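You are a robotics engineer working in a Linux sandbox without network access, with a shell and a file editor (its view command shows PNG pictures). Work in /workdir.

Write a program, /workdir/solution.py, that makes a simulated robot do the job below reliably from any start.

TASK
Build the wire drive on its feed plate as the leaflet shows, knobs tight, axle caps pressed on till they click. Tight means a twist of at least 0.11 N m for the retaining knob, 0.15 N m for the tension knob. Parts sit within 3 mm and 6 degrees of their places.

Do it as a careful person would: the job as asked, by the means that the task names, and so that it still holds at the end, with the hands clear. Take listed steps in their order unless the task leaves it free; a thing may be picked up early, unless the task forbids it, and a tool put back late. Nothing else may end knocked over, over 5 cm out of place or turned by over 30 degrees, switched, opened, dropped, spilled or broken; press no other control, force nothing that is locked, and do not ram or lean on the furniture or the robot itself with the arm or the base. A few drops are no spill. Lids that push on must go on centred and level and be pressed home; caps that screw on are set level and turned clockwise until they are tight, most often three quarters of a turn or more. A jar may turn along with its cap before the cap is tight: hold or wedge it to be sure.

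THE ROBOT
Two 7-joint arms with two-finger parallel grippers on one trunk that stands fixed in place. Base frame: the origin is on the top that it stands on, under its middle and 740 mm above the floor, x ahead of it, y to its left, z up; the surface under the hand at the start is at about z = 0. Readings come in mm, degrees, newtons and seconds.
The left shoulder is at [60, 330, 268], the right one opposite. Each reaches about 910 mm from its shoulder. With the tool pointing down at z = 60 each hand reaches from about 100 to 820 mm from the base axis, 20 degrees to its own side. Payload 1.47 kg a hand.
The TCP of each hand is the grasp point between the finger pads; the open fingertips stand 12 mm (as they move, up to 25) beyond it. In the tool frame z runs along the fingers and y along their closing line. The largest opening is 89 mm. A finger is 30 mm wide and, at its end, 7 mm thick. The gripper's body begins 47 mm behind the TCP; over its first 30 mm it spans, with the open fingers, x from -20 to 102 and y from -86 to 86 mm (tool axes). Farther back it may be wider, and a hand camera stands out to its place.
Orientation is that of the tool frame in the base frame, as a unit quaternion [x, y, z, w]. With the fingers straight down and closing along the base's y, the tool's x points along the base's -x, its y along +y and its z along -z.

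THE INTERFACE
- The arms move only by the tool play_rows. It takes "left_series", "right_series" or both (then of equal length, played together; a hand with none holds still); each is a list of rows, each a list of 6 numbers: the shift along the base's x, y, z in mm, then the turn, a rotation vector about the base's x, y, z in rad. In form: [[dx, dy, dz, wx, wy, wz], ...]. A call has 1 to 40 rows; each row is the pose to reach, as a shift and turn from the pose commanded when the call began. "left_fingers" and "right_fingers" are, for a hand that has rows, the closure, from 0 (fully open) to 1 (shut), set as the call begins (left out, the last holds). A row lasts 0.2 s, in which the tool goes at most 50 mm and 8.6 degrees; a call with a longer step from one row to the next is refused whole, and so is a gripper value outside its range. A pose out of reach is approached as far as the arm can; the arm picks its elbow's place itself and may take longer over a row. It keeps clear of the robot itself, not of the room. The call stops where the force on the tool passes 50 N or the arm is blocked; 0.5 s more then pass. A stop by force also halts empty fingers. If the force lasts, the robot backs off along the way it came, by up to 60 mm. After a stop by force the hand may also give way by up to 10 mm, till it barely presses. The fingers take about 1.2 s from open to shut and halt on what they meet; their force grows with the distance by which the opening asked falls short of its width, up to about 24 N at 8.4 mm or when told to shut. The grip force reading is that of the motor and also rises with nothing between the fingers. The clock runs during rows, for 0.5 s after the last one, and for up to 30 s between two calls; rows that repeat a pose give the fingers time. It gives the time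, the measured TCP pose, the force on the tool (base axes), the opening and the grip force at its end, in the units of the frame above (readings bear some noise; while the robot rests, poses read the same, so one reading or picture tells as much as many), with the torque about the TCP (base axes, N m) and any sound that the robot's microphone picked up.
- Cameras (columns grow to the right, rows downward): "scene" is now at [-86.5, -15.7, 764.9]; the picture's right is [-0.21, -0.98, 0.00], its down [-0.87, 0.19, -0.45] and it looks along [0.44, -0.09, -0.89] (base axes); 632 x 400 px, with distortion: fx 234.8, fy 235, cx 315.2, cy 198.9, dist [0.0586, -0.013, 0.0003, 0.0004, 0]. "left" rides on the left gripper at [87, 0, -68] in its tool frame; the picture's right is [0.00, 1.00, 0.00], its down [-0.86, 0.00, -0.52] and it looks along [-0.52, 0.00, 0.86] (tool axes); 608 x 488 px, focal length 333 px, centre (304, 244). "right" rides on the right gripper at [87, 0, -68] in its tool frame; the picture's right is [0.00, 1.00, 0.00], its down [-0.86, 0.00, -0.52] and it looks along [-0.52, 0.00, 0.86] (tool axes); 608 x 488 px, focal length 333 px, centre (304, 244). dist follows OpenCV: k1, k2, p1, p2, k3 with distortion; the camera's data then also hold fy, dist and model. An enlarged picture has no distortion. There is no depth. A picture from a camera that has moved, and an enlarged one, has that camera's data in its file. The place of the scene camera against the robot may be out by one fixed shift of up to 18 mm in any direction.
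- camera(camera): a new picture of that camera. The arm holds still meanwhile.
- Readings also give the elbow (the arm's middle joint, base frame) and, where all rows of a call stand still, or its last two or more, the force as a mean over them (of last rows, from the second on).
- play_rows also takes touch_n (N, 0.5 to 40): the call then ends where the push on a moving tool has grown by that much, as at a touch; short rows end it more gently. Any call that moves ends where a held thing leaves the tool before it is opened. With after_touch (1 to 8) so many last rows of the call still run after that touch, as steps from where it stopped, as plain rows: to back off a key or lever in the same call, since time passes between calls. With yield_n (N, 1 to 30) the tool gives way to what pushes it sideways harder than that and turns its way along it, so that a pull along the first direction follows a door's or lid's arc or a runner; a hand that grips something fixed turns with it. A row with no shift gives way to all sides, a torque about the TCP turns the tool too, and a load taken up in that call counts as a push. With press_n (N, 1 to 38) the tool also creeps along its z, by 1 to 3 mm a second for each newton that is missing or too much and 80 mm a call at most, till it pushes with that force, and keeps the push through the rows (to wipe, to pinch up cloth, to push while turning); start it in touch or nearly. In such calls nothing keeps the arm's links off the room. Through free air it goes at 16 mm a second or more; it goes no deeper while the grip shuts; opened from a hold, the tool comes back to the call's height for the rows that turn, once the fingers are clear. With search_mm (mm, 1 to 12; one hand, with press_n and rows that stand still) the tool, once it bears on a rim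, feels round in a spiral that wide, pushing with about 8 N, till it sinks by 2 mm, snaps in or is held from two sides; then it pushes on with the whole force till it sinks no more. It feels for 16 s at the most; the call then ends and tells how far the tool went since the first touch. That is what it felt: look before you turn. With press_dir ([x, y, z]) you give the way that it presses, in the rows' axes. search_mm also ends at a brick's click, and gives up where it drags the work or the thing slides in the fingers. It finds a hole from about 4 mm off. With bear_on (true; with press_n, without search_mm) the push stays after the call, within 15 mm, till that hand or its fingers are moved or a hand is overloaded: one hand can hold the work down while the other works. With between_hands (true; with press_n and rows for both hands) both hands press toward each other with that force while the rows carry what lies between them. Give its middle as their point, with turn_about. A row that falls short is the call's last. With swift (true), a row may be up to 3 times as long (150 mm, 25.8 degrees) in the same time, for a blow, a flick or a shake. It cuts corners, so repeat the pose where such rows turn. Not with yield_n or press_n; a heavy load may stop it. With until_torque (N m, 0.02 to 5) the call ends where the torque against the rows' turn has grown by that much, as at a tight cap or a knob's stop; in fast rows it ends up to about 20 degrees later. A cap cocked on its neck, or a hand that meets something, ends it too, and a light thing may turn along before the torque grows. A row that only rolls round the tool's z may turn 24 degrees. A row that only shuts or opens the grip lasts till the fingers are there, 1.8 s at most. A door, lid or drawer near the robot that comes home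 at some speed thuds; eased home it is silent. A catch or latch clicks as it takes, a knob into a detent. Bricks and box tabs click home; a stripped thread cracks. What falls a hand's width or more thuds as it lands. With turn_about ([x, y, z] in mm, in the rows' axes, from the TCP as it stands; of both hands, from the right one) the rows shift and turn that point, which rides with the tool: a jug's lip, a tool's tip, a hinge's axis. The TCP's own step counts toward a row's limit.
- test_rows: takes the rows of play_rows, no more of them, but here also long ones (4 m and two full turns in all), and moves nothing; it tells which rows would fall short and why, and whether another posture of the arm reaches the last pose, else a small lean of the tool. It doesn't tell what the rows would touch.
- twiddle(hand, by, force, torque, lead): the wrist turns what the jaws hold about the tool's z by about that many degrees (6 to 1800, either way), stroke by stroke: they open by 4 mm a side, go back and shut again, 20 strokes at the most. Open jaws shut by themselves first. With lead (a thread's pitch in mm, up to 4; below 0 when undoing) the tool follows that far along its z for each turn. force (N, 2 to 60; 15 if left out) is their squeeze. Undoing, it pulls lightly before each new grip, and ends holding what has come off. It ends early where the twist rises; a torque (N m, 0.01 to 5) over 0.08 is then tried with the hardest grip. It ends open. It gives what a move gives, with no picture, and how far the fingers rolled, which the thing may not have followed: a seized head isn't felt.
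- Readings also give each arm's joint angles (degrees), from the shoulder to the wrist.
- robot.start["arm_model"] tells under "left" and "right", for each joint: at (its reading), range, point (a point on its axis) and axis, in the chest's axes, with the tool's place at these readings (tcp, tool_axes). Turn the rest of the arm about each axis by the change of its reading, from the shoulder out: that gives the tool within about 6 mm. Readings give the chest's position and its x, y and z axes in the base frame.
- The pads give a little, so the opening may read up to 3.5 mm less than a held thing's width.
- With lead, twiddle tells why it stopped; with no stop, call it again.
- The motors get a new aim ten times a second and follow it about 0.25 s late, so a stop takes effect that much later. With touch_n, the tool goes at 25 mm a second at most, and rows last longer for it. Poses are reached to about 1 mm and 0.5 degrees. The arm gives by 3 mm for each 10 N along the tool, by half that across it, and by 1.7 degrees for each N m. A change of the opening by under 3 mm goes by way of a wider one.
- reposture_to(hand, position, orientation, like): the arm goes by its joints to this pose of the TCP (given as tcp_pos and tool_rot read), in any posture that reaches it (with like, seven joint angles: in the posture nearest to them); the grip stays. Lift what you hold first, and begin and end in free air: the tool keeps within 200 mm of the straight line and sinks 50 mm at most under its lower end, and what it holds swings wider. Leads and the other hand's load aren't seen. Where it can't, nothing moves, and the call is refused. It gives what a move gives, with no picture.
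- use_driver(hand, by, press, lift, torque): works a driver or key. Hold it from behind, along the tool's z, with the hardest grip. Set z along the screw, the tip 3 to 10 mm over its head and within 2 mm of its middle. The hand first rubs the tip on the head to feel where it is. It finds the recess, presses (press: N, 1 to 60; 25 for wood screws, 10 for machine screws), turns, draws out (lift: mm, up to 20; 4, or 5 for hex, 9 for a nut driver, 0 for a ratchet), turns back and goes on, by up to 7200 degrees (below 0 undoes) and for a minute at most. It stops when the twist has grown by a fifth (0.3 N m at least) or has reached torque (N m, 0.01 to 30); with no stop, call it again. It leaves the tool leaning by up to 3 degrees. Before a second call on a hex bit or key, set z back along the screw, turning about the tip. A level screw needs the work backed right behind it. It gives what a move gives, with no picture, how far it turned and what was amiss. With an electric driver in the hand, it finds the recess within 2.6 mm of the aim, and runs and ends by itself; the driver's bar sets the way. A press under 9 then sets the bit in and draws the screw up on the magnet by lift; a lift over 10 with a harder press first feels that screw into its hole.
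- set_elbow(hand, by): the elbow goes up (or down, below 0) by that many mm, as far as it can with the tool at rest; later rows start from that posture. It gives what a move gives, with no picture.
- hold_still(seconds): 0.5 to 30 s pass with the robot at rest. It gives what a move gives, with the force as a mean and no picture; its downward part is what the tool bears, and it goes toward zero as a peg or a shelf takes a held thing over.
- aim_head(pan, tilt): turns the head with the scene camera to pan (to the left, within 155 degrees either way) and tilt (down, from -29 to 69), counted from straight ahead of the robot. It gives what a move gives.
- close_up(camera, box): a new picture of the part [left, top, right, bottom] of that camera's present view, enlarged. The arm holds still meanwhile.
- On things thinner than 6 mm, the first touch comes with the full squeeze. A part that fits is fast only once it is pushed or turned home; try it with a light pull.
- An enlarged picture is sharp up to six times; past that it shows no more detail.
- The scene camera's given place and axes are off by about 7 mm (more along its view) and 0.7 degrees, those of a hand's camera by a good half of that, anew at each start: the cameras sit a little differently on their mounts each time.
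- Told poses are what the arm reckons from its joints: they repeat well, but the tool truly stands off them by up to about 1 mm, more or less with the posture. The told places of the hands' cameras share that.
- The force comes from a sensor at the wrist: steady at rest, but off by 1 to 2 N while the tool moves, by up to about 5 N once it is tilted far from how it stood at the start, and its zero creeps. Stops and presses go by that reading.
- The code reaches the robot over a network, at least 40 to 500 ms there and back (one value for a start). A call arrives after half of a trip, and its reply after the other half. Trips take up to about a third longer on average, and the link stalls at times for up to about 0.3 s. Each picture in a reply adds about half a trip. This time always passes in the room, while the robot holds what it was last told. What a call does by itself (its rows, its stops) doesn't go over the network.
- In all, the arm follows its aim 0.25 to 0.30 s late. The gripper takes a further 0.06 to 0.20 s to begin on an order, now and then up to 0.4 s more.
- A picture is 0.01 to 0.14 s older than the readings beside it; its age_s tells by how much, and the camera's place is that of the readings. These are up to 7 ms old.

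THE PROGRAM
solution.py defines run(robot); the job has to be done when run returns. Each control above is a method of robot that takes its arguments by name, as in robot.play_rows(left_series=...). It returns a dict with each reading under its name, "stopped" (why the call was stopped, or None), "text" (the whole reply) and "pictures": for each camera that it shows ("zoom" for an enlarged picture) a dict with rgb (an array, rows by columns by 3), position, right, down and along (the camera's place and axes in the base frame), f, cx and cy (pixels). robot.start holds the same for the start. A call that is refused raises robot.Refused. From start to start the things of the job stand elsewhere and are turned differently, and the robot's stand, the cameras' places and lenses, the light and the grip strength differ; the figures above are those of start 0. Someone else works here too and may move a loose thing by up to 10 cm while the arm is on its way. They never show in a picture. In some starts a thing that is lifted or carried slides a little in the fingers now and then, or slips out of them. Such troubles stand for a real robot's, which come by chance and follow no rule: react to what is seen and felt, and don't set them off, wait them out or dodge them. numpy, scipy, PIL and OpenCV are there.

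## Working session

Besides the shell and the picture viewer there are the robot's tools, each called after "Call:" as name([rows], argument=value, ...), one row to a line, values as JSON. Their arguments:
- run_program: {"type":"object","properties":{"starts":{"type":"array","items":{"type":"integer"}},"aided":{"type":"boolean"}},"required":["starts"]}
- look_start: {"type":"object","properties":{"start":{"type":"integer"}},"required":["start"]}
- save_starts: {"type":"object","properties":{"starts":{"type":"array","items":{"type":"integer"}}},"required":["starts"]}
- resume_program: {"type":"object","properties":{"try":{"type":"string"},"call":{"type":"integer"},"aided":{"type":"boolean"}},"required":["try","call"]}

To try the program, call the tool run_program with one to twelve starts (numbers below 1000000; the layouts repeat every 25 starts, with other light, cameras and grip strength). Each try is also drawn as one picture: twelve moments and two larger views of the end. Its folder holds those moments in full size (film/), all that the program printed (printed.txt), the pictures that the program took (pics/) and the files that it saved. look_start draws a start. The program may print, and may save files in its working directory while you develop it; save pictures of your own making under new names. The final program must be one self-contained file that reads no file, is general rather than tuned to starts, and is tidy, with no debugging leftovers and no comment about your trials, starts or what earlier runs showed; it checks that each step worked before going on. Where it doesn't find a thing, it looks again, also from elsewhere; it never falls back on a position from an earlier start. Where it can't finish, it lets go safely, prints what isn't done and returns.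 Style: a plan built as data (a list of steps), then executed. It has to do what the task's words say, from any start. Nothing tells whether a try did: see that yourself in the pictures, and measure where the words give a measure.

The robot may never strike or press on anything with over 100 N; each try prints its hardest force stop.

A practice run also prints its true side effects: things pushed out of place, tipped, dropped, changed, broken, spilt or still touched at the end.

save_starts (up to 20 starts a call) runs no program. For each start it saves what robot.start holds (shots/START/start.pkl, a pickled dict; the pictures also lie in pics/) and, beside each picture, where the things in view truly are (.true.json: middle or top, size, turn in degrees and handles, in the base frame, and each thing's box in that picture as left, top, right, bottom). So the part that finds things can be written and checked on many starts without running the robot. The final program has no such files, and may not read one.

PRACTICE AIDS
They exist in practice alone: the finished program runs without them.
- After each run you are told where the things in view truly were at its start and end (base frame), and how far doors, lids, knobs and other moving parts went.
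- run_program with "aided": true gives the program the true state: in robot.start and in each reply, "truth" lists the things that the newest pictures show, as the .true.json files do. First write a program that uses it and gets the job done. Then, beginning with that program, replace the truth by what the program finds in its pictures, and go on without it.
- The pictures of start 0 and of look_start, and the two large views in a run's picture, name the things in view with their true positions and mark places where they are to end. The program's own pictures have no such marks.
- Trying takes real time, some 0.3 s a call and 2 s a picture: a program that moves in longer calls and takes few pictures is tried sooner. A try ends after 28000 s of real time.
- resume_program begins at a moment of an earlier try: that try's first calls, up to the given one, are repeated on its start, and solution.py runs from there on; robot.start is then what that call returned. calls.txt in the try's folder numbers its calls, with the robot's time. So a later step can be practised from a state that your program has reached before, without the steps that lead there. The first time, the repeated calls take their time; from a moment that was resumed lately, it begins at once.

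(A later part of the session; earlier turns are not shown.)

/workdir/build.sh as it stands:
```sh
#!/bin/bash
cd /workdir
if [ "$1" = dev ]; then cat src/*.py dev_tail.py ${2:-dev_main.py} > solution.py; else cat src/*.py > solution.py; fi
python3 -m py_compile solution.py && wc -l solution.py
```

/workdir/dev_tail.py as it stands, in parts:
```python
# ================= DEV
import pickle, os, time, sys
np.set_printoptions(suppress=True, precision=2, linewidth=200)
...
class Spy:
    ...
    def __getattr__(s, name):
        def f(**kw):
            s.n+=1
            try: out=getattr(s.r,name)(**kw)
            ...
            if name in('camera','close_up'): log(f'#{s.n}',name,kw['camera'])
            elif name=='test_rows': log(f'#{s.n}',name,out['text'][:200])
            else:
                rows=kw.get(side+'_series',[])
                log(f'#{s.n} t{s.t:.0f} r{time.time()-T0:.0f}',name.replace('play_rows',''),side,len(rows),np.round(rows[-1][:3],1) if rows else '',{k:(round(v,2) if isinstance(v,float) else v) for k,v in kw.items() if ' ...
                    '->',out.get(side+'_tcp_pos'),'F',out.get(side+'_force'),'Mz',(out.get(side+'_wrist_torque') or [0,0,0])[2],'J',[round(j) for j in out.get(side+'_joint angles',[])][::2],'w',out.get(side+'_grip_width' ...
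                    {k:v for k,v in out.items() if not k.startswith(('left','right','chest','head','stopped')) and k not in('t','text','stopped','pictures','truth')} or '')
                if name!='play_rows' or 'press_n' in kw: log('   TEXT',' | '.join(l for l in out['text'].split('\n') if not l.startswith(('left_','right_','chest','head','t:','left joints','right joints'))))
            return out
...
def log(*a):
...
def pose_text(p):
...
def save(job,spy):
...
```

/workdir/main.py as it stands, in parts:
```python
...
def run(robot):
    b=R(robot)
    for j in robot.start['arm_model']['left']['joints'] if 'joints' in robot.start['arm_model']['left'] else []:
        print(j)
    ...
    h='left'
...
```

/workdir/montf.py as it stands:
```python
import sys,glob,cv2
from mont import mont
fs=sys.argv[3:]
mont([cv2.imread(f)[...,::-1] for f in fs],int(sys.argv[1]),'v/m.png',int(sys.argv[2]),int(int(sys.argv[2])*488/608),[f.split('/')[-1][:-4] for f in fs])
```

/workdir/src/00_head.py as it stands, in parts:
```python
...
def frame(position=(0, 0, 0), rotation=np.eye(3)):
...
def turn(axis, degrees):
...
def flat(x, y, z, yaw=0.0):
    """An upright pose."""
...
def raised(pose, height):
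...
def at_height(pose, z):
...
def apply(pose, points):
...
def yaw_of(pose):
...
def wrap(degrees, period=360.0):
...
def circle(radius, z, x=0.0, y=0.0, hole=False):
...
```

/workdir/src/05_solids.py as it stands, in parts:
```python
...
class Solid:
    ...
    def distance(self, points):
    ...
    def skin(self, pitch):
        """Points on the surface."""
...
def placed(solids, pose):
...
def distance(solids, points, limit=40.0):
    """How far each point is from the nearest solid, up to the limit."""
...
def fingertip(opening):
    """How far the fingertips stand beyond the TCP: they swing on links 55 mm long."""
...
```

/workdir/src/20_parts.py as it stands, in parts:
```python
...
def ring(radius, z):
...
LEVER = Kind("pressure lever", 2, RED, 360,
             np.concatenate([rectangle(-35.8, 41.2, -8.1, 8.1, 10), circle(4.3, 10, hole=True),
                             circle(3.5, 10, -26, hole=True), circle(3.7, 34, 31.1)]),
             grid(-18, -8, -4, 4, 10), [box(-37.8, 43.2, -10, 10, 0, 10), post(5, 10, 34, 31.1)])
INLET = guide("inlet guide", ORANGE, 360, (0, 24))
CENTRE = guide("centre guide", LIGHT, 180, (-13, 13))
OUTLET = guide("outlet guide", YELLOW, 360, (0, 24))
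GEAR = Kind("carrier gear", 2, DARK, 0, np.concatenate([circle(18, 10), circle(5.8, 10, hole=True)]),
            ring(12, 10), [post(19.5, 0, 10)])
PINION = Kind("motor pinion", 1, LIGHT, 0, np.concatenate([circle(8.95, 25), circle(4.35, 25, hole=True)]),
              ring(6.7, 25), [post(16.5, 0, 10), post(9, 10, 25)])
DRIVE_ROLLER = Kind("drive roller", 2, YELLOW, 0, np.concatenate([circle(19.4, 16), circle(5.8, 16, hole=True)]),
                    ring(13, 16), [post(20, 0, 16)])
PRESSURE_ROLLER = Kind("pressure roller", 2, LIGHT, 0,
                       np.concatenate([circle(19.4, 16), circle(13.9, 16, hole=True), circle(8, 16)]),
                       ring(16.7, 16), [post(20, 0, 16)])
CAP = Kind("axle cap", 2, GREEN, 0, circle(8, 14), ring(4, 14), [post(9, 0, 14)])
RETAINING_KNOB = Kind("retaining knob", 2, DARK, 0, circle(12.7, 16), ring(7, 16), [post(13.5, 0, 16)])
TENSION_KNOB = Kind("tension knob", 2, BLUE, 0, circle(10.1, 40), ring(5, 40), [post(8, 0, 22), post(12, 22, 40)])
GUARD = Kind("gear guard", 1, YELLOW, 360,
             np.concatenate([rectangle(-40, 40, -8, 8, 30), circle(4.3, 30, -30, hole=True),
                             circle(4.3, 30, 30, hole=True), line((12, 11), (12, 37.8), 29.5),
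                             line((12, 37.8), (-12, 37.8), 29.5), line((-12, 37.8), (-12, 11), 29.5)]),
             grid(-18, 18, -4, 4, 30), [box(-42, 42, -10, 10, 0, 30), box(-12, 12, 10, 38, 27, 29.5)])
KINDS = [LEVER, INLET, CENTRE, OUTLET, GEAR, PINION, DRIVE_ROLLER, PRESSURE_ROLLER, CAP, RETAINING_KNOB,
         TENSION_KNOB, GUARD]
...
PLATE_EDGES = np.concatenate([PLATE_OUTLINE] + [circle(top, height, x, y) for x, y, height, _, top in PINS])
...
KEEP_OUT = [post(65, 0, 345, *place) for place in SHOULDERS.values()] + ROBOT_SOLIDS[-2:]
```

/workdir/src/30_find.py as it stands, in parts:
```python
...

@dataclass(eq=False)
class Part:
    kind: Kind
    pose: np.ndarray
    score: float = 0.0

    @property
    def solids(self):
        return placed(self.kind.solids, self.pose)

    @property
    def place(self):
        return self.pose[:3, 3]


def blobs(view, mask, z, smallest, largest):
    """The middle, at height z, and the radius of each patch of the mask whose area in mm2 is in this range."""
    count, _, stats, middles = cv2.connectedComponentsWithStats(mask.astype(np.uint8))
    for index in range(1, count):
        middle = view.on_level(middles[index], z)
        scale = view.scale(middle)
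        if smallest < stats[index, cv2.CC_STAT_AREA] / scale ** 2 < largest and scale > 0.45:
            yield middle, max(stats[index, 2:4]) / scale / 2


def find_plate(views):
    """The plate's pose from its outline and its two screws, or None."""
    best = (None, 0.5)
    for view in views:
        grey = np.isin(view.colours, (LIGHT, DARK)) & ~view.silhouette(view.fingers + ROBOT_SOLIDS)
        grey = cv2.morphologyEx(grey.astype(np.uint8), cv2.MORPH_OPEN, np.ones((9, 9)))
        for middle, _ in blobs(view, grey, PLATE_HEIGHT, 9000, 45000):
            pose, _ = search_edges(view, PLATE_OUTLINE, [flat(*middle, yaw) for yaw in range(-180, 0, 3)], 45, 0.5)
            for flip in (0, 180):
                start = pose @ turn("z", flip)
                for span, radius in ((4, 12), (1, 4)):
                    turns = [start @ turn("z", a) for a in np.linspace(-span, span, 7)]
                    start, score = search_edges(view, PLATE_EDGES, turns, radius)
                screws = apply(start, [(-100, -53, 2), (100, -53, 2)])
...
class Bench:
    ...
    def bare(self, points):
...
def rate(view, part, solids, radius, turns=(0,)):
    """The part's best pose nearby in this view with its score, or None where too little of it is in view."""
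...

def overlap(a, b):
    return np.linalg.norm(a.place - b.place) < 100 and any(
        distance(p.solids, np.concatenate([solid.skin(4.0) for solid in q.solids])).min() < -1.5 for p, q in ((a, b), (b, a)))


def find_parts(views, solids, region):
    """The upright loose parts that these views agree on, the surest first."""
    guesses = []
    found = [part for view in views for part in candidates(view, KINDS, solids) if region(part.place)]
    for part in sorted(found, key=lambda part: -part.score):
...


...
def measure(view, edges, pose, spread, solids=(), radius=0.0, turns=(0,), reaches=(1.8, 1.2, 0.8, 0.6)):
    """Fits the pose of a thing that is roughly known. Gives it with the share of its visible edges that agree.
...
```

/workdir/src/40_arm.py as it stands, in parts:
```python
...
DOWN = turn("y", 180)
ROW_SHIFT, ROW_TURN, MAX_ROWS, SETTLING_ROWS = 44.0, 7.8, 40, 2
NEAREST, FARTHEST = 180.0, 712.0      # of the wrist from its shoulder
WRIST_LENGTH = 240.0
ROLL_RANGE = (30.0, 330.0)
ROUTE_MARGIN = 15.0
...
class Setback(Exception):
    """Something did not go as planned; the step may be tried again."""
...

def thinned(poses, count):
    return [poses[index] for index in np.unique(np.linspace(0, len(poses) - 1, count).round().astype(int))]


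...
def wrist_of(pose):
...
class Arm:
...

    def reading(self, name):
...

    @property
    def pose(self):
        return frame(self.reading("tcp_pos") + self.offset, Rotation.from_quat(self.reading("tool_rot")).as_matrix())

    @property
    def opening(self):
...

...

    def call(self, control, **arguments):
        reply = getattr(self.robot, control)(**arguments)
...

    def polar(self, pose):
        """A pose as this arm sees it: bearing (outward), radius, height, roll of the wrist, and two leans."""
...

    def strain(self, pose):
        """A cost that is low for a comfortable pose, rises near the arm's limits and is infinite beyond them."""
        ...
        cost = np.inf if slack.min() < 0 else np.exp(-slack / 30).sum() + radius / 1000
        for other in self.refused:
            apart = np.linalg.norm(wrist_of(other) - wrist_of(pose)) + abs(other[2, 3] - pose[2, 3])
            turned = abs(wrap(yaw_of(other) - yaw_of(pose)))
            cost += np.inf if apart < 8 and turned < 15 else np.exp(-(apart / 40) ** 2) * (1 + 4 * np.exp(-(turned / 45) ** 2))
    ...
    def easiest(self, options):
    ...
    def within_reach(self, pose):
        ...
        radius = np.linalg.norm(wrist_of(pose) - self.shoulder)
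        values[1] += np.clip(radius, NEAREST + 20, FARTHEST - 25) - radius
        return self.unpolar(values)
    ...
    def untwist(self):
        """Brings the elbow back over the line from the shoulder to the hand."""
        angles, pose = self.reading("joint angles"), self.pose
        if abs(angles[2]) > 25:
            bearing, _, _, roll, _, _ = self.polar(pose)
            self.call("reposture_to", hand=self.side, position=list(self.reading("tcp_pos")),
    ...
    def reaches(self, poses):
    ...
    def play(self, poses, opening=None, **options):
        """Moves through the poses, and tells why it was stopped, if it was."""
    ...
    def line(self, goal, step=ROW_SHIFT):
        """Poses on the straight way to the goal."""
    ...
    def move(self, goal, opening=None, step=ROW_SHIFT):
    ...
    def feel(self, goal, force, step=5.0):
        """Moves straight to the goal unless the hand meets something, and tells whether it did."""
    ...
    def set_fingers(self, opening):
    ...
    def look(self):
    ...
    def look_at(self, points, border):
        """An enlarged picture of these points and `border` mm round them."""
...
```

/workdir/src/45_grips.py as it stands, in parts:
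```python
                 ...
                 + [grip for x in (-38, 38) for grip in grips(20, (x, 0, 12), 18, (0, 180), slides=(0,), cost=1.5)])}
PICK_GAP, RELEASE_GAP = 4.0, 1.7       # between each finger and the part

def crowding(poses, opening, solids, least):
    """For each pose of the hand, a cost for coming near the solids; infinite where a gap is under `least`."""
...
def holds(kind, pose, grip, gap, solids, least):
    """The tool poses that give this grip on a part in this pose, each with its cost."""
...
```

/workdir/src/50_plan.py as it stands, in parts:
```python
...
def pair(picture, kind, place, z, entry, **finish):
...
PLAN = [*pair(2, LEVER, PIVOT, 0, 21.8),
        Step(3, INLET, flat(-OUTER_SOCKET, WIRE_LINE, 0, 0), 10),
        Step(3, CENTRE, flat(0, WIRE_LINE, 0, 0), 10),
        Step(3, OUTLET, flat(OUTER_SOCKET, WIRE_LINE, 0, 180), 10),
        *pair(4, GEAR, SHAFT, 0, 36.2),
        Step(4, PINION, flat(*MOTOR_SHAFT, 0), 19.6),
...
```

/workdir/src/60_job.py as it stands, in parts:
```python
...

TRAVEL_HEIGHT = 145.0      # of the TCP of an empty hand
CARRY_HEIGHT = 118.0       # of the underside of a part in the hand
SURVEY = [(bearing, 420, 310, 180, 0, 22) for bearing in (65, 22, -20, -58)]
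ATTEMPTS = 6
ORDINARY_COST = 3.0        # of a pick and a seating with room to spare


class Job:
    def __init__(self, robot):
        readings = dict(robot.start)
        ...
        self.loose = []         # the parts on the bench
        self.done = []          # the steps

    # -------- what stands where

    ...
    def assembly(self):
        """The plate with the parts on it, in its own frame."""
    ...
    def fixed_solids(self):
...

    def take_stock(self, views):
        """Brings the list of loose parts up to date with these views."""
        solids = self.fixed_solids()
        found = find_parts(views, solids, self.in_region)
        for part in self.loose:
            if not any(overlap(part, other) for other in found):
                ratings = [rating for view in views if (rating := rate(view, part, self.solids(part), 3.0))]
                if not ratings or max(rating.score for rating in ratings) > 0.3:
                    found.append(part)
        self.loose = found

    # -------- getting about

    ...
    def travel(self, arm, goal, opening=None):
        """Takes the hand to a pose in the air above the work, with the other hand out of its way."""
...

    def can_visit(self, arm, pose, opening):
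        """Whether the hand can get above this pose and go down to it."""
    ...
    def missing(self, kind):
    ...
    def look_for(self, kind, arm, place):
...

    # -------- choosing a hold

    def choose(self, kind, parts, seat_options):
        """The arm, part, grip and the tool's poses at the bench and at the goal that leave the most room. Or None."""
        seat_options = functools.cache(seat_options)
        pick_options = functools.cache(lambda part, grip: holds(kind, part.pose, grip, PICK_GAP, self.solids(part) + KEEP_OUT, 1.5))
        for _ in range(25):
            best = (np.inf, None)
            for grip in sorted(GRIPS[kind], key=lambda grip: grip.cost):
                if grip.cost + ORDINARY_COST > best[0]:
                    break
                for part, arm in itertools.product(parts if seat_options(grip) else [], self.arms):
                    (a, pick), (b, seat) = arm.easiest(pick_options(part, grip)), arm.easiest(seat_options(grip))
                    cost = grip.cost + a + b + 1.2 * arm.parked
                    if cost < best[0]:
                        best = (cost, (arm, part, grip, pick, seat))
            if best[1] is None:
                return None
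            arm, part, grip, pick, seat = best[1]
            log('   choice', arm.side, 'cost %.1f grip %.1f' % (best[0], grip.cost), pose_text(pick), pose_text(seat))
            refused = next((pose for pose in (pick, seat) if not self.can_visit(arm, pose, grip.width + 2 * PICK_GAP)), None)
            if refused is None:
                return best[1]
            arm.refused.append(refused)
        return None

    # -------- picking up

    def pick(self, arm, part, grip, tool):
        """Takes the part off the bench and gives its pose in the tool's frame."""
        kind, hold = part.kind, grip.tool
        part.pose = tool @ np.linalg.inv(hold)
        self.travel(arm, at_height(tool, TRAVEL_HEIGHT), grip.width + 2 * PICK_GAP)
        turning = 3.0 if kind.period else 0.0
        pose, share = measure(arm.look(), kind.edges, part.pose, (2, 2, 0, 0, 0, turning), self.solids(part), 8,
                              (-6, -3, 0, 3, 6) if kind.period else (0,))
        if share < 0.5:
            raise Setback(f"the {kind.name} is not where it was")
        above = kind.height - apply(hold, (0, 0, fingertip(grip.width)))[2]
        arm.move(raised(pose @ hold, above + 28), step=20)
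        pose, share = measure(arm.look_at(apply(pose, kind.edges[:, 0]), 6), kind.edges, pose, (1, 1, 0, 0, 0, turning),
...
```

```bash
cd /workdir && python3 - <<'E'
s=open('src/30_find.py').read()
old=s[s.index("def overlap(a, b):"):s.index("def find_parts(")]
new='''def overlap(a, b):
    def probes(part):
        return np.vstack([[solid.pose[:3, 3], *solid.skin(4.0)] for solid in part.solids])

    return np.linalg.norm(a.place - b.place) < 100 and min(distance(a.solids, probes(b)).min(),
                                                           distance(b.solids, probes(a)).min()) < -1.5


'''
s=s.replace(old,new)
open('src/30_find.py','w').write(s)

s=open('src/45_grips.py').read()
old=s[s.index("@dataclass(eq=False)\nclass Grip"):s.index("PICK_GAP, RELEASE_GAP")]
new='''@dataclass(eq=False)
class Grip:
    """The tool's pose in a part's frame, the part's width between the fingers, and how poor a hold that is."""
    tool: np.ndarray
    width: float
    lean: float
    cost: float


def grips(width, place, depth, yaws=(0,), slides=(0, -5, 5, -9, 9), leans=(0, -14, 14, -26, 26, -38), cost=0.0):
    """Holds with the fingertips at `place`, `depth` below the top of the faces that they squeeze."""
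    found = []
    for yaw, slide, lean in itertools.product(yaws, slides, leans):
        lift = (16 - slide * np.sign(lean)) * np.sin(np.radians(abs(lean)))
        if lift < depth - 3.5:
            tool = (raised(flat(*place, yaw), lift) @ turn("y", lean) @ DOWN
                    @ frame((-slide, 0, -fingertip(width))))
            found.append(Grip(tool, width, lean, cost + (slide / 9) ** 2 + abs(lean) / 12 + lift / depth))
    return found


GUIDE_GRIPS = grips(12, (0, 0, 17), 19, (0, 180)) + grips(16, (0, 0, 24), 12, (90, 270), cost=1)
GRIPS = {LEVER: (grips(20, (19, 0, 2), 8, (0, 180), slides=(0, -5, 5))
                 + [grip for x in (3, -12, -26, 32) for grip in grips(20, (x, 0, 2), 8, (0, 180), slides=(0,), cost=1)]
                 + grips(10, (31.1, 0, 14), 20, range(0, 360, 30), slides=(0, -8, 8), cost=3)),
         INLET: GUIDE_GRIPS,
         CENTRE: GUIDE_GRIPS,
         OUTLET: GUIDE_GRIPS,
         GEAR: grips(39, (0, 0, 2), 8),
         PINION: grips(18, (0, 0, 13), 12),
         DRIVE_ROLLER: grips(40, (0, 0, 3), 13),
         PRESSURE_ROLLER: grips(40, (0, 0, 3), 13),
         CAP: grips(18, (0, 0, 3), 11),
         RETAINING_KNOB: grips(27, (0, 0, 4), 12),
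         TENSION_KNOB: grips(24, (0, 0, 27), 13),
         GUARD: ([grip for x in (-31, 31) for grip in grips(20, (x, 0, 12), 18, (0, 180), slides=(0,))]
                 + [grip for x in (-38, 38) for grip in grips(20, (x, 0, 12), 18, (0, 180), slides=(0,), cost=1.5)])}
'''
s=s.replace(old,new)
open('src/45_grips.py','w').write(s)

s=open('src/60_job.py').read()
head=s[:s.index("    # -------- choosing a hold")]
head=head.replace('''class Job:
''','''@dataclass(eq=False)
class Load:
    """A part in a hand."""
    arm: Arm
    kind: Kind
    grip: Grip
    held: np.ndarray       # its pose in the tool's frame

    @property
    def pose(self):
        return self.arm.pose @ self.held

    def tool_for(self, pose):
        return pose @ np.linalg.inv(self.held)


class Job:
''').replace('''        self.done = []          # the steps
''','''        self.done = []          # the steps
        self.load = None
''').replace("ATTEMPTS = 6\n","RELAXING_HEIGHT = 260.0\nATTEMPTS = 6\n")
old=head[head.index("    def take_stock"):head.index("    # -------- getting about")]
head=head.replace(old,'''    def take_stock(self, views):
        """Strikes off the loose parts that these views show to be gone, and adds those that were missing."""
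        for part in list(self.loose):
            ratings = [rating for view in views if (rating := rate(view, part, self.solids(part), 3.0))]
            if ratings and max(rating.score for rating in ratings) < 0.3:
                self.loose.remove(part)
        kinds = [kind for kind in KINDS if self.missing(kind) > 0]
        for part in find_parts(views, self.fixed_solids(), self.in_region):
            if part.kind in kinds and not any(overlap(part, other) for other in self.loose):
                self.loose.append(part)

''')
head=head.replace('''    def can_visit(''','''    def relax(self, arm):
        if arm.twisted:
            arm.move(at_height(arm.pose, RELAXING_HEIGHT))
            arm.untwist()

    def can_visit(''')
tail='''    # -------- choosing a hold

    def choose(self, parts, grips, seat_options=None):
        """The arm, part, grip and the tool's poses at the bench and at the seat that leave the most room. Or None."""
        seat_options = functools.cache(seat_options or (lambda grip: None))
        pick_options = functools.cache(
            lambda part, grip: holds(part.kind, part.pose, grip, PICK_GAP, self.solids(part) + KEEP_OUT, 1.5))
        for _ in range(12):
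            least, best = WORST_COST, None
            for grip in sorted(grips, key=lambda grip: grip.cost):
                if grip.cost + ORDINARY_COST > least:
                    break
                for part, arm in itertools.product(parts if seat_options(grip) != [] else [], self.arms):
                    options = [arm.easiest(poses) for poses in (pick_options(part, grip), seat_options(grip)) if poses is not None]
                    cost = grip.cost + sum(cost for cost, _ in options) + 1.2 * arm.parked
                    if cost < least:
                        least, best = cost, (arm, part, grip, *(pose for _, pose in options))
            if best is None:
                return None
            arm, part, grip, *poses = best
            log('   choice', arm.side, 'cost %.1f grip %.1f' % (least, grip.cost), *map(pose_text, poses))
            refused = next((pose for pose in poses if not self.can_visit(arm, pose, grip.width + 2 * PICK_GAP)), None)
            if refused is None:
                return best
            arm.refused.append(refused)
        return None

    # -------- picking up and putting down

    def pick(self, arm, part, grip, tool):
        kind, hold = part.kind, grip.tool
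        part.pose = tool @ np.linalg.inv(hold)
        self.travel(arm, at_height(tool, TRAVEL_HEIGHT), grip.width + 2 * PICK_GAP)
        turning = 3.0 if kind.period else 0.0
        pose, share = measure(arm.look(), kind.edges, part.pose, (2, 2, 0, 0, 0, turning), self.solids(part), 8,
                              (-6, -3, 0, 3, 6) if kind.period else (0,))
        if share < 0.35:
            raise Missing(part)
        above = kind.height - apply(hold, (0, 0, fingertip(grip.width)))[2] + 16 * np.sin(np.radians(abs(grip.lean)))
        arm.move(raised(pose @ hold, above + 28), step=20)
        pose, share = measure(arm.look_at(apply(pose, kind.edges[:, 0]), 6), kind.edges, pose, (1, 1, 0, 0, 0, turning),
                              self.solids(part), 3)
        if share < 0.5:
            raise Missing(part)
        part.pose = pose
        arm.move(raised(pose @ hold, above + 4), step=10)
        if arm.feel(pose @ hold, 5):
            raise Setback(f"the fingers met something beside the {kind.name}")
        arm.set_fingers(0)
        if not -4.5 < arm.opening - grip.width < 1.5:
            raise Missing(part)
        self.loose.remove(part)
        held = np.linalg.inv(arm.pose) @ pose
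        held[1, 3] = np.linalg.inv(hold)[1, 3]
        pose, share = measure(arm.look_at(apply(arm.pose @ held, kind.edges[:, 0]), 4), kind.edges, arm.pose @ held,
                              (1, 1, 0, 0, 0, turning), placed(kind.solids, arm.pose @ held))
        self.load = Load(arm, kind, grip, np.linalg.inv(arm.pose) @ pose)
        arm.move(raised(arm.pose, CARRY_HEIGHT), step=25)

    def free_places(self):
        """Places on the bare bench, each with a cost for being near other things."""
        places = np.array([(x, y, 0.0) for x in range(200, 500, 20) for y in range(-500, 501, 20)])
        around = places[:, None] + ring(45, 0)
        room = distance(self.solids() + KEEP_OUT, places + (0, 0, 5), 150.0)
        usable = (self.bench.bare(around).mean(1) > 0.7) & (room > 55)
        far = np.linalg.norm(places - self.plate[:3, 3], axis=1)
        return sorted(zip((150 / room + far / 300)[usable], places[usable]), key=lambda pair: pair[0])

    def put_down(self):
        """Sets the held part on a free place on the bench."""
        load, arm = self.load, self.load.arm
        options = []
        for cost, place in self.free_places()[:60]:
            poses = [load.tool_for(flat(*place, yaw)) for yaw in range(0, 360, 45)]
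            options += zip(cost + crowding(poses, load.grip.width + 2 * PICK_GAP, self.solids(), 4.0), poses)
        for _ in range(12):
            cost, tool = arm.easiest(options)
            if np.isfinite(cost) and self.can_visit(arm, tool, load.grip.width):
                break
            arm.refused += [tool] if np.isfinite(cost) else []
        else:
            raise Setback(f"there is no place to put the {load.kind.name} down")
        self.travel(arm, raised(tool, CARRY_HEIGHT))
        arm.move(raised(tool, 45), step=25)
        arm.feel(raised(tool, -3), 4)
        self.loose.append(Part(load.kind, at_height(flat(*load.pose[:3, 3], yaw_of(load.pose)), 0), 1.0))
        self.release(PICK_GAP)

    def release(self, gap):
        arm, width = self.load.arm, self.load.grip.width
        arm.set_fingers(width + 2 * gap)
        self.load = None
        arm.move(at_height(arm.pose, TRAVEL_HEIGHT + 10), step=20)

    def fetch(self, step):
        """Picks up a part in a hold that suits its seat, first shifting it if it lies awkwardly. Gives that seat."""
        kind, solids = step.kind, self.fixed_solids()
        for _ in range(3):
            parts = [part for part in self.loose if part.kind is kind]
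            choice = self.choose(parts, [grip for grip in GRIPS[kind] if not grip.lean],
                                 lambda grip: holds(kind, self.plate @ step.seat, grip, RELEASE_GAP, solids, 0.6))
            if choice:
                arm, part, grip, pick, tool = choice
                self.pick(arm, part, grip, pick)
                return np.linalg.inv(self.plate) @ tool @ np.linalg.inv(grip.tool)
            choice = self.choose(parts, GRIPS[kind])
            if choice is None:
                break
            self.pick(*choice)
            self.put_down()
        raise Setback(f"there is no way to hold the {kind.name}")

    # -------- fitting

    def sight(self, step, seat):
        """From one picture above the seat: where the seat is, and how the part lies in the hand."""
        load, arm, kind = self.load, self.load.arm, step.kind
        plate, part = arm.plate, load.pose
        points = np.vstack([apply(part, kind.edges[:, 0]), apply(plate @ step.seat, circle(30, step.entry - step.seat[2, 3])[:, 0])])
        view = arm.look_at(points, 5)
        solids = placed(self.assembly(), plate) + placed(kind.solids, part)
        plate, plate_share = measure(view, PLATE_EDGES, plate, (0.8, 0.8, 0.3, 0, 0, 0.1), solids, 2)
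        seat = plate @ seat
        if step.on_axle:
            axle, _ = measure(view, circle(3.7, 0), at_height(seat, plate[2, 3] + step.entry), (1, 1, 0, 0, 0, 0), solids, 2)
            seat = at_height(axle, seat[2, 3])
        part, share = measure(view, kind.edges, part, (1, 1, 1, 1, 1, 1 if kind.period else 0), placed(kind.solids, part), 3)
        load.held = np.linalg.inv(view.tool) @ part
        return seat

    def insert(self, step, seat):
        """Brings the held part down on its seat, and tells how far above it it came to rest."""
        load, arm = self.load, self.load.arm
        self.travel(arm, load.tool_for(at_height(arm.plate @ seat, CARRY_HEIGHT)))
        goal = load.tool_for(self.sight(step, seat))
        lead = step.entry - step.seat[2, 3]
        arm.move(raised(goal, lead + 9), step=12)
        arm.move(raised(goal, lead + 2), step=3)
        log('   lateral error', (arm.pose - goal)[:2, 3])
        arm.feel(at_height(arm.pose, goal[2, 3] - 2), 8, step=3)
        log('   lateral error', (arm.pose - goal)[:2, 3])
        return arm.pose[2, 3] - goal[2, 3]
'''
head=head.replace("ORDINARY_COST = 3.0        # of a pick and a seating with room to spare\n","ORDINARY_COST = 3.0        # of a pick and a seating with room to spare\nWORST_COST = 20.0\n")
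open('src/60_job.py','w').write(head+tail)

s=open('src/40_arm.py').read()
s=s.replace('''def thinned(''','''class Missing(Setback):
    def __init__(self, part):
        super().__init__(f"the {part.kind.name} is not where it was")
        self.part = part


def thinned(''')
s=s.replace('''    def call(self, control''','''    @property
    def twisted(self):
        return abs(self.reading("joint angles")[2]) > 40

    def call(self, control''')
s=s.replace("        if abs(angles[2]) > 25:\n","        if self.twisted:\n")
open('src/40_arm.py','w').write(s)
E
cat > dev_main.py <<'E'
def run(robot):
    job,spy=load(robot,'/workdir/runs/021_start0/state06.pkl')
    job.loose=[p for p in job.loose if not (p.kind is GEAR and p.place[1]>-100)]
    log([(p.kind.name,p.place.round()) for p in job.loose])
    job.relax(job.arms[0])
    for step in PLAN[len(job.done):13]:
        log('=====',step.name)
        while True:
            try:
                seat=job.fetch(step); break
            except Missing as m:
                print(m); arm=[a for a in job.arms if not a.parked][0]
                arm.move(at_height(arm.pose,TRAVEL_HEIGHT)); job.loose.remove(m.part); job.look_for(step.kind,arm,m.part.place)
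        arm=job.load.arm
        short=job.insert(step,seat)
        log('short',short,'held',pose_text(job.load.held),'grip',pose_text(np.linalg.inv(job.load.grip.tool)))
        print(step.name,arm.side,round(short,1),arm.reading('force'))
        if short>3 or step.click: break
        job.release(RELEASE_GAP); job.done.append(step); job.relax(arm); save(job,spy)
E
./build.sh dev
```

```text
1399 solution.py
```

Call:
resume_program(try="021_start0", call=226)

```text
start 0: the program crashed; ended at 457 s after 17 calls; force stops 0; side effects: none; picture: runs/023_start0/film.png
truly, at the start (base frame, mm): pressure lever middle [90.0, 137.0, 17.0], turned -64.0 degrees; carrier gear middle [98.0, -37.0, 5.0], turned 75.0 degrees; grooved drive roller middle [269.0, 145.0, 8.0], turned -28.0 degrees; smooth pressure roller middle [359.0, 179.0, 8.0], turned -103.0 degrees; pressure lever middle [435.0, -332.0, 17.0], turned -6.0 degrees; carrier gear middle [184.0, -305.0, 5.0], turned -115.0 degrees; grooved drive roller middle [419.0, -171.0, 8.0], turned -89.0 degrees; smooth pressure roller middle [588.0, -397.0, 8.0], turned -11.0 degrees; motor pinion middle [449.0, 105.0, 13.0], turned 2.0 degrees; inlet guide middle [412.0, 47.0, 18.0], turned 92.0 degrees; centre guide middle [145.0, -180.0, 18.0], turned 169.0 degrees; outlet guide middle [257.0, -288.0, 18.0], turned 66.0 degrees; gear guard middle [210.0, 273.0, 15.0], turned -45.0 degrees; retaining knob middle [367.0, -6.0, 8.0], turned 121.0 degrees; tension knob middle [373.0, 102.0, 20.0], turned 108.0 degrees; axle cap middle [177.0, 55.0, 7.0], turned 20.0 degrees
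truly, at the end (base frame, mm): pressure lever middle [291.0, -121.0, 67.0], turned -93.0 degrees; carrier gear middle [249.0, -28.0, 55.0], turned 135.0 degrees; grooved drive roller middle [269.0, 145.0, 8.0], turned -28.0 degrees; smooth pressure roller middle [359.0, 179.0, 8.0], turned -103.0 degrees; pressure lever middle [290.0, 1.0, 67.0], turned 90.0 degrees; carrier gear middle [184.0, -305.0, 5.0], turned -115.0 degrees; grooved drive roller middle [419.0, -171.0, 8.0], turned -89.0 degrees; smooth pressure roller middle [588.0, -397.0, 8.0], turned -11.0 degrees; motor pinion middle [449.0, 105.0, 13.0], turned 2.0 degrees; inlet guide middle [270.0, 7.0, 68.0], turned -90.0 degrees; centre guide middle [270.0, -60.0, 68.0], turned 90.0 degrees; outlet guide middle [270.0, -127.0, 68.0], turned -90.0 degrees; gear guard middle [210.0, 273.0, 15.0], turned -45.0 degrees; retaining knob middle [367.0, -6.0, 8.0], turned 121.0 degrees; tension knob middle [373.0, 102.0, 20.0], turned 108.0 degrees; axle cap middle [177.0, 55.0, 7.0], turned 20.0 degrees
Traceback (most recent call last):
  File "solution.py", line 1390, in run
    seat=job.fetch(step); break
  File "solution.py", line 1291, in fetch
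    self.pick(*choice)
    ~~~~~~~~~^^^^^^^^^
  File "solution.py", line 1228, in pick
    arm.move(raised(pose @ hold, above + 4), step=10)
    ~~~~~~~~^^^^^^^^^^^^^^^^^^^^^^^^^^^^^^^^^^^^^^^^^
  File "solution.py", line 888, in move
    self.follow(self.line(goal, step), opening)
    ~~~~~~~~~~~^^^^^^^^^^^^^^^^^^^^^^^^^^^^^^^^
  File "solution.py", line 885, in follow
    raise OutOfReach(f"the {self.side} hand fell short")
<run_path>.OutOfReach: the right hand fell short
```

```bash
cd /workdir && cat runs/023_start0/log.txt | cut -c1-330; python3 montf.py 2 608 $(ls runs/023_start0/m0*.jpg | tail -2) $(ls runs/023_start0/film/* | tail -1)
```

```text
[('pressure roller', array([360., 180.,   0.])), ('drive roller', array([269., 146.,   0.])), ('axle cap', array([156.,   2.,   0.])), ('gear guard', array([200., 263.,   0.])), ('motor pinion', array([450., 105.,   0.])), ('axle cap', array([176.,  57.,   0.])), ('retaining knob', array([360.,  -2.,  -0.])), ('tension knob', ar
#227 t427 r3  left 5 [  0.    0.  106.6] {} -> [249.7, -28.9, 259.7] F [0.5, 0.2, -0.2] Mz -0.01 J [156, -115, 42, -64] w 42.5  
#228 t430 r6 reposture_to left 0  {'hand': 'left', 'position': [np.float64(249.7), np.float64(-28.9), np.float64(259.7)], 'orientation': [np.float64(0.7076031459215), np.float64(-0.7066037064498595), np.float64(-0.0029983184149216103), np.float64(0.0)], 'like': [np.float64(62.140884081290956), np.float64(48.2), 0, np.float64(122
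   TEXT 
===== step 4: carrier gear on the torch side
   choice left cost 7.8 grip 0.0 [ 183.21 -303.55   26.28] yaw 170.00 tilt [-0.  0.] [249.73 -91.55  76.28] yaw 89.83 tilt [0. 0.]
#229 test_rows left hand would fall short: row 9, 10, 11, 12, 13, 14, 15, 16, 17, 18, 19, 20, 21 (row 9: the arm would meet the other arm; short by 26.0 mm and 7.0 degrees; no clear posture reaches the last pose fro
   choice left cost 9.8 grip 0.0 [ 183.21 -303.55   26.28] yaw -130.00 tilt [-0. -0.] [249.73 -91.55  76.28] yaw 89.83 tilt [0. 0.]
#230 test_rows left hand would fall short: row 14, 15, 16, 17, 18, 19, 20, 21, 22, 23, 24, 25, 26, 27, 28 (row 14: the arm would meet the other arm; short by 10.0 mm and 4.0 degrees; no clear posture reaches the las
   choice left cost 13.8 grip 0.0 [ 183.21 -303.55   26.28] yaw 150.00 tilt [-0.  0.] [249.73 -91.55  76.28] yaw 89.83 tilt [0. 0.]
#231 test_rows left hand would fall short: row 6, 7, 8, 9, 10, 11, 12, 13, 14, 15, 16, 17, 18 (row 6: the arm would meet the other arm; short by 6.0 mm and 1.0 degrees; no clear posture reaches the last pose from he
   choice left cost 16.6 grip 0.0 [ 183.21 -303.55   26.28] yaw -150.00 tilt [-0. -0.] [249.73 -91.55  76.28] yaw 89.83 tilt [0. 0.]
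#232 test_rows left hand would fall short: row 13, 14, 15, 16, 17, 18, 19, 20, 21, 22, 23, 24, 25, 26 (row 13: the arm would meet the other arm; short by 12.0 mm and 5.0 degrees; no clear posture reaches the last po
   choice left cost 17.9 grip 0.3 [ 185.71 -299.22   26.28] yaw 60.00 tilt [0. 0.] [250.61 -86.63  76.28] yaw 79.83 tilt [0. 0.]
#233 test_rows left hand would fall short: row 5, 6, 7, 8, 9, 10, 11, 12, 13, 14, 15, 16, 17, 18 (row 5: the arm would meet the other arm; short by 18.0 mm and 2.0 degrees; no clear posture reaches the last pose fro
   choice left cost 19.7 grip 0.3 [ 187.04 -306.76   26.28] yaw -40.00 tilt [ 0. -0.] [250.61 -86.63  76.28] yaw 79.83 tilt [0. 0.]
#234 test_rows left hand would fall short: row 13, 14, 15, 16, 17, 18, 19, 20, 21, 22, 23, 24, 25, 26, 27 (row 13: the arm would meet the other arm; short by 5.0 mm and 2.0 degrees; no clear posture reaches the last
   choice left cost 3.4 grip 1.7 [ 187.71 -299.77   29.43] yaw -140.00 tilt [-10.62  -8.91]
#235 test_rows left hand would fall short: row 16, 17, 18, 19, 20, 21, 22, 23, 24, 25, 26, 27, 28, 29 (row 16: the arm would meet the other arm; short by 11.0 mm and 5.0 degrees; another posture of the arm reaches t
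   choice right cost 3.7 grip 1.7 [ 188.99 -302.53   29.43] yaw -170.00 tilt [-13.65  -2.41]
#236 t443 r24  left 35 [-276.1  851.1   70.3] {} -> [-26.6, 822.5, 329.9] F [0.7, 0.2, 0.0] Mz 0.0 J [-32, -76, 13, -10] w 42.5  
#237 t446 r26 reposture_to left 0  {'hand': 'left', 'position': [np.float64(-26.6), np.float64(822.5), np.float64(329.9)], 'orientation': [np.float64(0.6429337812306243), np.float64(0.7659211141876487), np.float64(0.0), np.float64(0.0009998970159107688)], 'like': [np.float64(-99.97280173843818), np.float64(13.5), 0, np.float64(9
   TEXT 
#238 test_rows every row is in reach
#239 t452 r32  right 27 [ 216.   519.5 -185.3] {'right_fingers': 0.47} -> [188.9, -303.1, 144.9] F [-0.4, 0.1, -0.2] Mz -0.01 J [-11, 22, 17, -16] w 47.7  
#240 camera right
   measure 1 pick d [ 0.81 -1.44 -0.  ] dyaw 0.00 tilt [-0.  0.] share 0.65 n 93
#241 t456 r37  right 7 [  0.2  -1.2 -80.4] {} -> [189.2, -303.5, 64.5] F [0.1, 0.2, -0.3] Mz -0.01 J [-5, 24, 21, -13] w 47.7  
#242 close_up right
   measure 2 pick d [-0.26 -0.41  0.  ] dyaw 0.00 tilt [0. 0.] share 0.99 n 93
#243 t457 r42  right 5 [  0.2  -1.1 -23.5] {} -> [189.2, -303.5, 64.6] F [0.0, 0.1, -0.3] Mz -0.01 J [-5, 24, 21, -13] w 47.7  
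```

View /workdir/v/m.png

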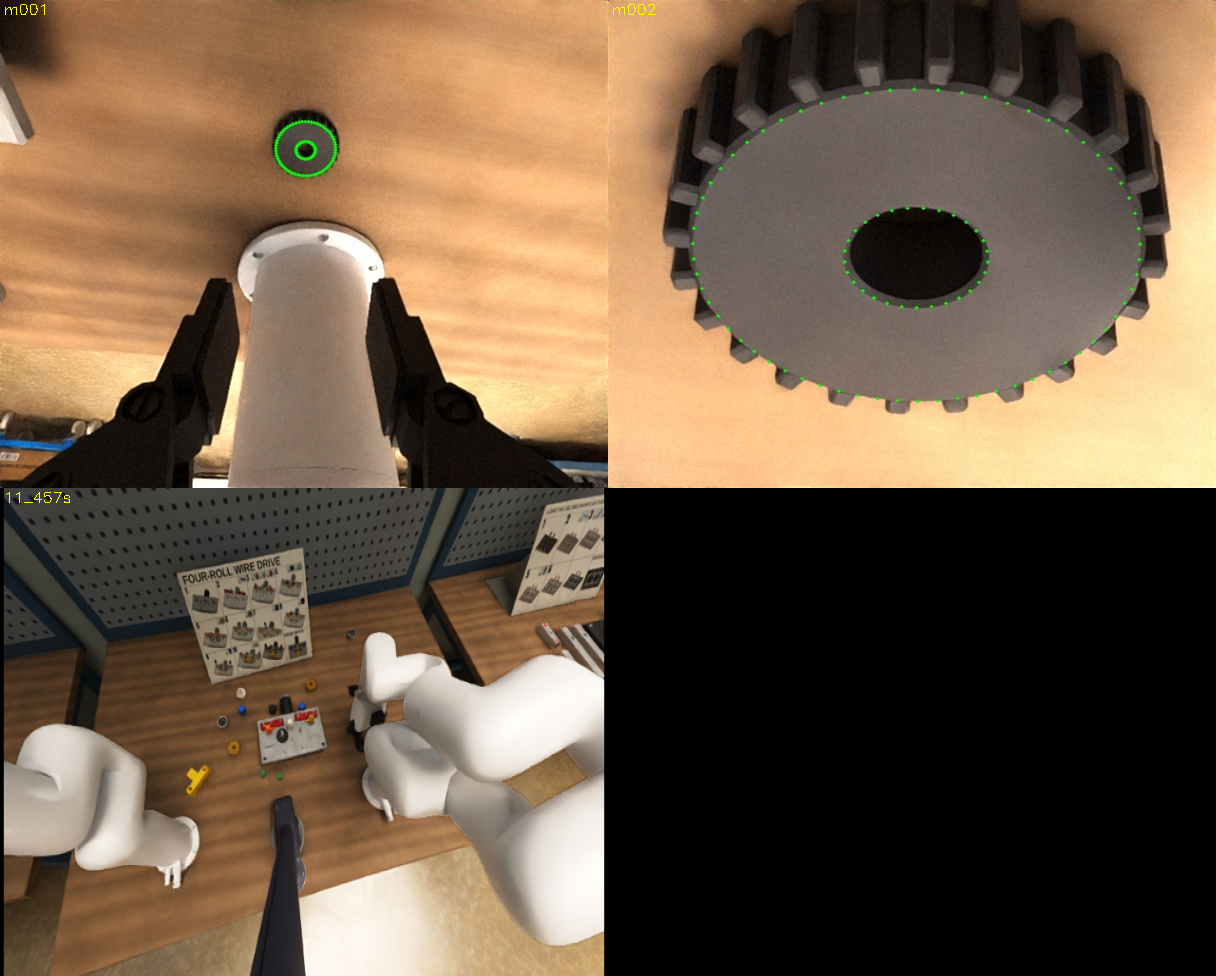

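```bash
cd /workdir && tail -3 runs/023_start0/calls.txt | cut -c1-600; python3 - <<'E'
s=open('dev_tail.py').read()
s=s.replace("if name!='play_rows' or 'press_n' in kw:","if name not in('play_rows','reposture_to') or 'press_n' in kw or 'out of reach' in out['text'] or 'ound' in out['text']:")
s=s.replace("if 'series' not in k}","if 'series' not in k and k not in('position','orientation','like')}")
s=s.replace("[round(j) for j in out.get(side+'_joint angles',[])][::2]","' '.join(str(round(j)) for j in out.get(side+'_joint angles',[]))")
s=s.replace("log(f'#{s.n}',name,out['text'][:200])","log(f'#{s.n}',name,re.sub(r'row \\d+(, \\d+)+ ','',out['text'])[:170])").replace("import pickle, os","import re, pickle, os")
open('dev_tail.py','w').write(s)
E
cat > x_main.py <<'E'
def run(robot):
    job,spy=load(robot,'/workdir/runs/021_start0/state06.pkl')
    L,R=job.arms
    def show(a): log('      ',a.reading('joint angles'),a.reading('elbow'),a.polar(a.pose))
    show(R)
    p=R.pose
    R.reaches(R.line(raised(p,-23),10))
    R.reaches(R.line(raised(p,-35),3))
    R.play(R.line(raised(p,-23),10)); show(R)
    R.play(R.line(raised(p,-23),3)); show(R)
    R.call('set_elbow',hand='right',by=100); show(R)
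    R.play(R.line(raised(p,-23),3)); show(R)
    R.play(R.line(raised(p,-35),3)); show(R)
E
./build.sh dev x_main.py
```

```text
241 455.7 s play_rows
242 456.0 s close_up
243 457.3 s play_rows
1393 solution.py
```

Call:
resume_program(try="023_start0", call=242)

```text
start 0: the program ran to its end; ended at 464 s after 7 calls; force stops 0; side effects: none; picture: runs/024_start0/film.png
truly, at the start (base frame, mm): pressure lever middle [90.0, 137.0, 17.0], turned -64.0 degrees; carrier gear middle [98.0, -37.0, 5.0], turned 75.0 degrees; grooved drive roller middle [269.0, 145.0, 8.0], turned -28.0 degrees; smooth pressure roller middle [359.0, 179.0, 8.0], turned -103.0 degrees; pressure lever middle [435.0, -332.0, 17.0], turned -6.0 degrees; carrier gear middle [184.0, -305.0, 5.0], turned -115.0 degrees; grooved drive roller middle [419.0, -171.0, 8.0], turned -89.0 degrees; smooth pressure roller middle [588.0, -397.0, 8.0], turned -11.0 degrees; motor pinion middle [449.0, 105.0, 13.0], turned 2.0 degrees; inlet guide middle [412.0, 47.0, 18.0], turned 92.0 degrees; centre guide middle [145.0, -180.0, 18.0], turned 169.0 degrees; outlet guide middle [257.0, -288.0, 18.0], turned 66.0 degrees; gear guard middle [210.0, 273.0, 15.0], turned -45.0 degrees; retaining knob middle [367.0, -6.0, 8.0], turned 121.0 degrees; tension knob middle [373.0, 102.0, 20.0], turned 108.0 degrees; axle cap middle [177.0, 55.0, 7.0], turned 20.0 degrees
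truly, at the end (base frame, mm): pressure lever middle [291.0, -121.0, 67.0], turned -93.0 degrees; carrier gear middle [249.0, -28.0, 55.0], turned 135.0 degrees; grooved drive roller middle [269.0, 145.0, 8.0], turned -28.0 degrees; smooth pressure roller middle [359.0, 179.0, 8.0], turned -103.0 degrees; pressure lever middle [290.0, 1.0, 67.0], turned 90.0 degrees; carrier gear middle [184.0, -305.0, 5.0], turned -115.0 degrees; grooved drive roller middle [419.0, -171.0, 8.0], turned -89.0 degrees; smooth pressure roller middle [588.0, -397.0, 8.0], turned -11.0 degrees; motor pinion middle [449.0, 105.0, 13.0], turned 2.0 degrees; inlet guide middle [270.0, 7.0, 68.0], turned -90.0 degrees; centre guide middle [270.0, -60.0, 68.0], turned 90.0 degrees; outlet guide middle [270.0, -127.0, 68.0], turned -90.0 degrees; gear guard middle [210.0, 273.0, 15.0], turned -45.0 degrees; retaining knob middle [367.0, -6.0, 8.0], turned 121.0 degrees; tension knob middle [373.0, 102.0, 20.0], turned 108.0 degrees; axle cap middle [177.0, 55.0, 7.0], turned 20.0 degrees
```

```bash
cd /workdir && cat runs/024_start0/log.txt | cut -c1-300
```

```text
       [ -5.  -50.1  24.3 181.1  20.7  63.  -13.4] [-131.  -291.1  493. ] [-11.68 131.83  64.4  181.67  -0.32 -14.15]
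#227 test_rows right hand would fall short: (row 1: the arm would meet the robot's body; short by 8.0 mm and 0.0 degrees; another posture of the arm reaches the last pose)
#228 test_rows right hand would fall short: (row 2: the arm would meet the robot's body; short by 5.0 mm and 0.0 degrees; another posture of the arm reaches the last pose)
#229 t458 r30  right 3 [  0.   0. -23.] {} -> [189.3, -303.3, 64.5] F [0.0, 0.1, -0.1] Mz -0.01 J -5 -50 24 181 21 63 -13 w 47.7  
   TEXT right hand out of reach, approached as far as the arm can: row 1 (row 1: the arm would meet the robot's body; short by 8.0 mm and 0.0 degrees)
       [ -5.  -50.1  24.3 181.1  20.7  63.  -13.4] [-131.  -291.1  493. ] [-11.67 132.03  64.5  181.65  -0.32 -14.15]
#230 t459 r31  right 8 [ -0.2   0.  -23.1] {} -> [189.2, -303.3, 64.5] F [-0.2, 0.0, -0.2] Mz -0.01 J -5 -50 24 181 21 63 -13 w 47.7  
   TEXT right hand out of reach, approached as far as the arm can: row 2 (row 2: the arm would meet the robot's body; short by 6.0 mm and 0.0 degrees)
       [ -5.  -50.1  24.3 181.1  20.7  63.  -13.4] [-131.  -291.1  493. ] [-11.68 131.93  64.5  181.66  -0.32 -14.15]
#231 t460 r31 set_elbow right 0  {'hand': 'right', 'by': 100} -> [189.2, -303.3, 64.5] F [-0.2, -0.1, -0.3] Mz -0.02 J -5 -50 24 181 21 63 -13 w 47.7  
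   TEXT right hand out of reach, approached as far as the arm can: row 1
       [ -5.  -50.1  24.3 181.1  20.7  63.  -13.4] [-131.  -291.1  493. ] [-11.68 131.93  64.5  181.66  -0.32 -14.15]
#232 t462 r32  right 8 [ -0.1   0.  -23.1] {} -> [189.2, -303.3, 64.5] F [0.1, -0.2, -0.1] Mz -0.02 J -5 -50 24 181 21 63 -13 w 47.7  
   TEXT right hand out of reach, approached as far as the arm can: row 2 (row 2: the arm would meet the robot's body; short by 6.0 mm and 0.0 degrees)
       [ -5.  -50.1  24.3 181.1  20.7  63.  -13.4] [-131.  -291.1  493. ] [-11.68 131.93  64.5  181.66  -0.32 -14.15]
#233 t463 r33  right 12 [ -0.1   0.  -35.1] {} -> [189.2, -303.3, 64.5] F [-0.3, 0.1, -0.3] Mz 0.0 J -5 -50 24 181 21 63 -13 w 47.7  
   TEXT right hand out of reach, approached as far as the arm can: row 2 (row 2: the arm would meet the robot's body; short by 6.0 mm and 0.0 degrees)
       [ -5.  -50.1  24.3 181.1  20.7  63.  -13.4] [-131.  -291.1  493. ] [-11.68 131.93  64.5  181.66  -0.32 -14.15]
```

```bash
cd /workdir && python3 - <<'E'
import pickle,numpy as np
from scipy.spatial.transform import Rotation as R
m=pickle.load(open('shots/0/start.pkl','rb'))['arm_model']['right']
P=np.array(m['point']);A=np.array(m['axis'])
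for j4 in (181,178,175,172,160,10,3,0,-3):
    w=R.from_rotvec(A[3]*np.radians(j4-m['at'][3])).apply(P[5]-P[3])+P[3]
    print(j4,np.linalg.norm(w-P[1]).round(1))
s=open('src/40_arm.py').read()
s=s.replace('''NEAREST, FARTHEST = 180.0, 712.0      # of the wrist from its shoulder
WRIST_LENGTH = 240.0
''','''SHOULDER_HEIGHT, WRIST_LENGTH, WRIST_OFFSET = 268.0, 247.0, 76.0
SHORTEST_SPAN, LONGEST_SPAN = 138.0, 642.0      # from the shoulder to the wrist's bend
NEAREST, FARTHEST = 200.0, 670.0                # of the wrist from the shoulder's axis, for a look from above
TRAVEL_HEIGHT = 145.0                           # of the TCP of an empty hand
''')
old=s[s.index("    def strain(self"):s.index("        for other in self.refused:")]
new='''    def span(self, pose):
        x, y, z = apply(np.linalg.inv(pose), (*self.shoulder, SHOULDER_HEIGHT))
        return np.hypot(np.hypot(x, y) - WRIST_OFFSET, z + WRIST_LENGTH)

    def strain(self, pose):
        """A cost that is low for a comfortable pose, rises near the arm's limits and is infinite beyond them."""
        own, other = (np.linalg.norm(wrist_of(pose) - self.shoulder * (1, side)) for side in (1, -1))
        roll = self.sign * (yaw_of(pose) - np.degrees(np.arctan2(*(pose[:2, 3] - self.shoulder)[::-1]))) % 360
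        slack = np.array([self.span(pose) - SHORTEST_SPAN, LONGEST_SPAN - self.span(at_height(pose, TRAVEL_HEIGHT)),
                          own - 155, other - 125, 2 * (roll - ROLL_RANGE[0]), 2 * (ROLL_RANGE[1] - roll)])
        cost = np.inf if slack.min() < 0 else np.exp(-slack / 30) @ (2, 1, 1, 6, 1, 1) + own / 1000
'''
s=s.replace(old,new).replace("np.clip(radius, NEAREST + 20, FARTHEST - 25)","np.clip(radius, NEAREST, FARTHEST)")
s=s.replace("""        for other in self.refused:
            apart = np.linalg.norm(wrist_of(other) - wrist_of(pose)) + abs(other[2, 3] - pose[2, 3])
            turned = abs(wrap(yaw_of(other) - yaw_of(pose)))""","""        for refused in self.refused:
            apart = np.linalg.norm(wrist_of(refused) - wrist_of(pose)) + abs(refused[2, 3] - pose[2, 3])
            turned = abs(wrap(yaw_of(refused) - yaw_of(pose)))""")
open('src/40_arm.py','w').write(s)
s=open('src/60_job.py').read()
s=s.replace("TRAVEL_HEIGHT = 145.0      # of the TCP of an empty hand\n","").replace("WORST_COST = 20.0","WORST_COST = 16.0")
open('src/60_job.py','w').write(s)
s=open('src/45_grips.py').read()
s=s.replace("leans=(0, -14, 14, -26, 26, -38)","leans=(0, -14, 14, -25, 25, -33, 33)").replace("slides=(0, -5, 5, -9, 9), leans","slides=(0, -5, 5, -9, 9), leans")
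open('src/45_grips.py','w').write(s)
E
./build.sh dev
```

```text
181 133.9
178 149.3
175 164.8
172 180.4
160 242.4
10 644.8
3 639.2
0 636.0
-3 632.5
1404 solution.py
```

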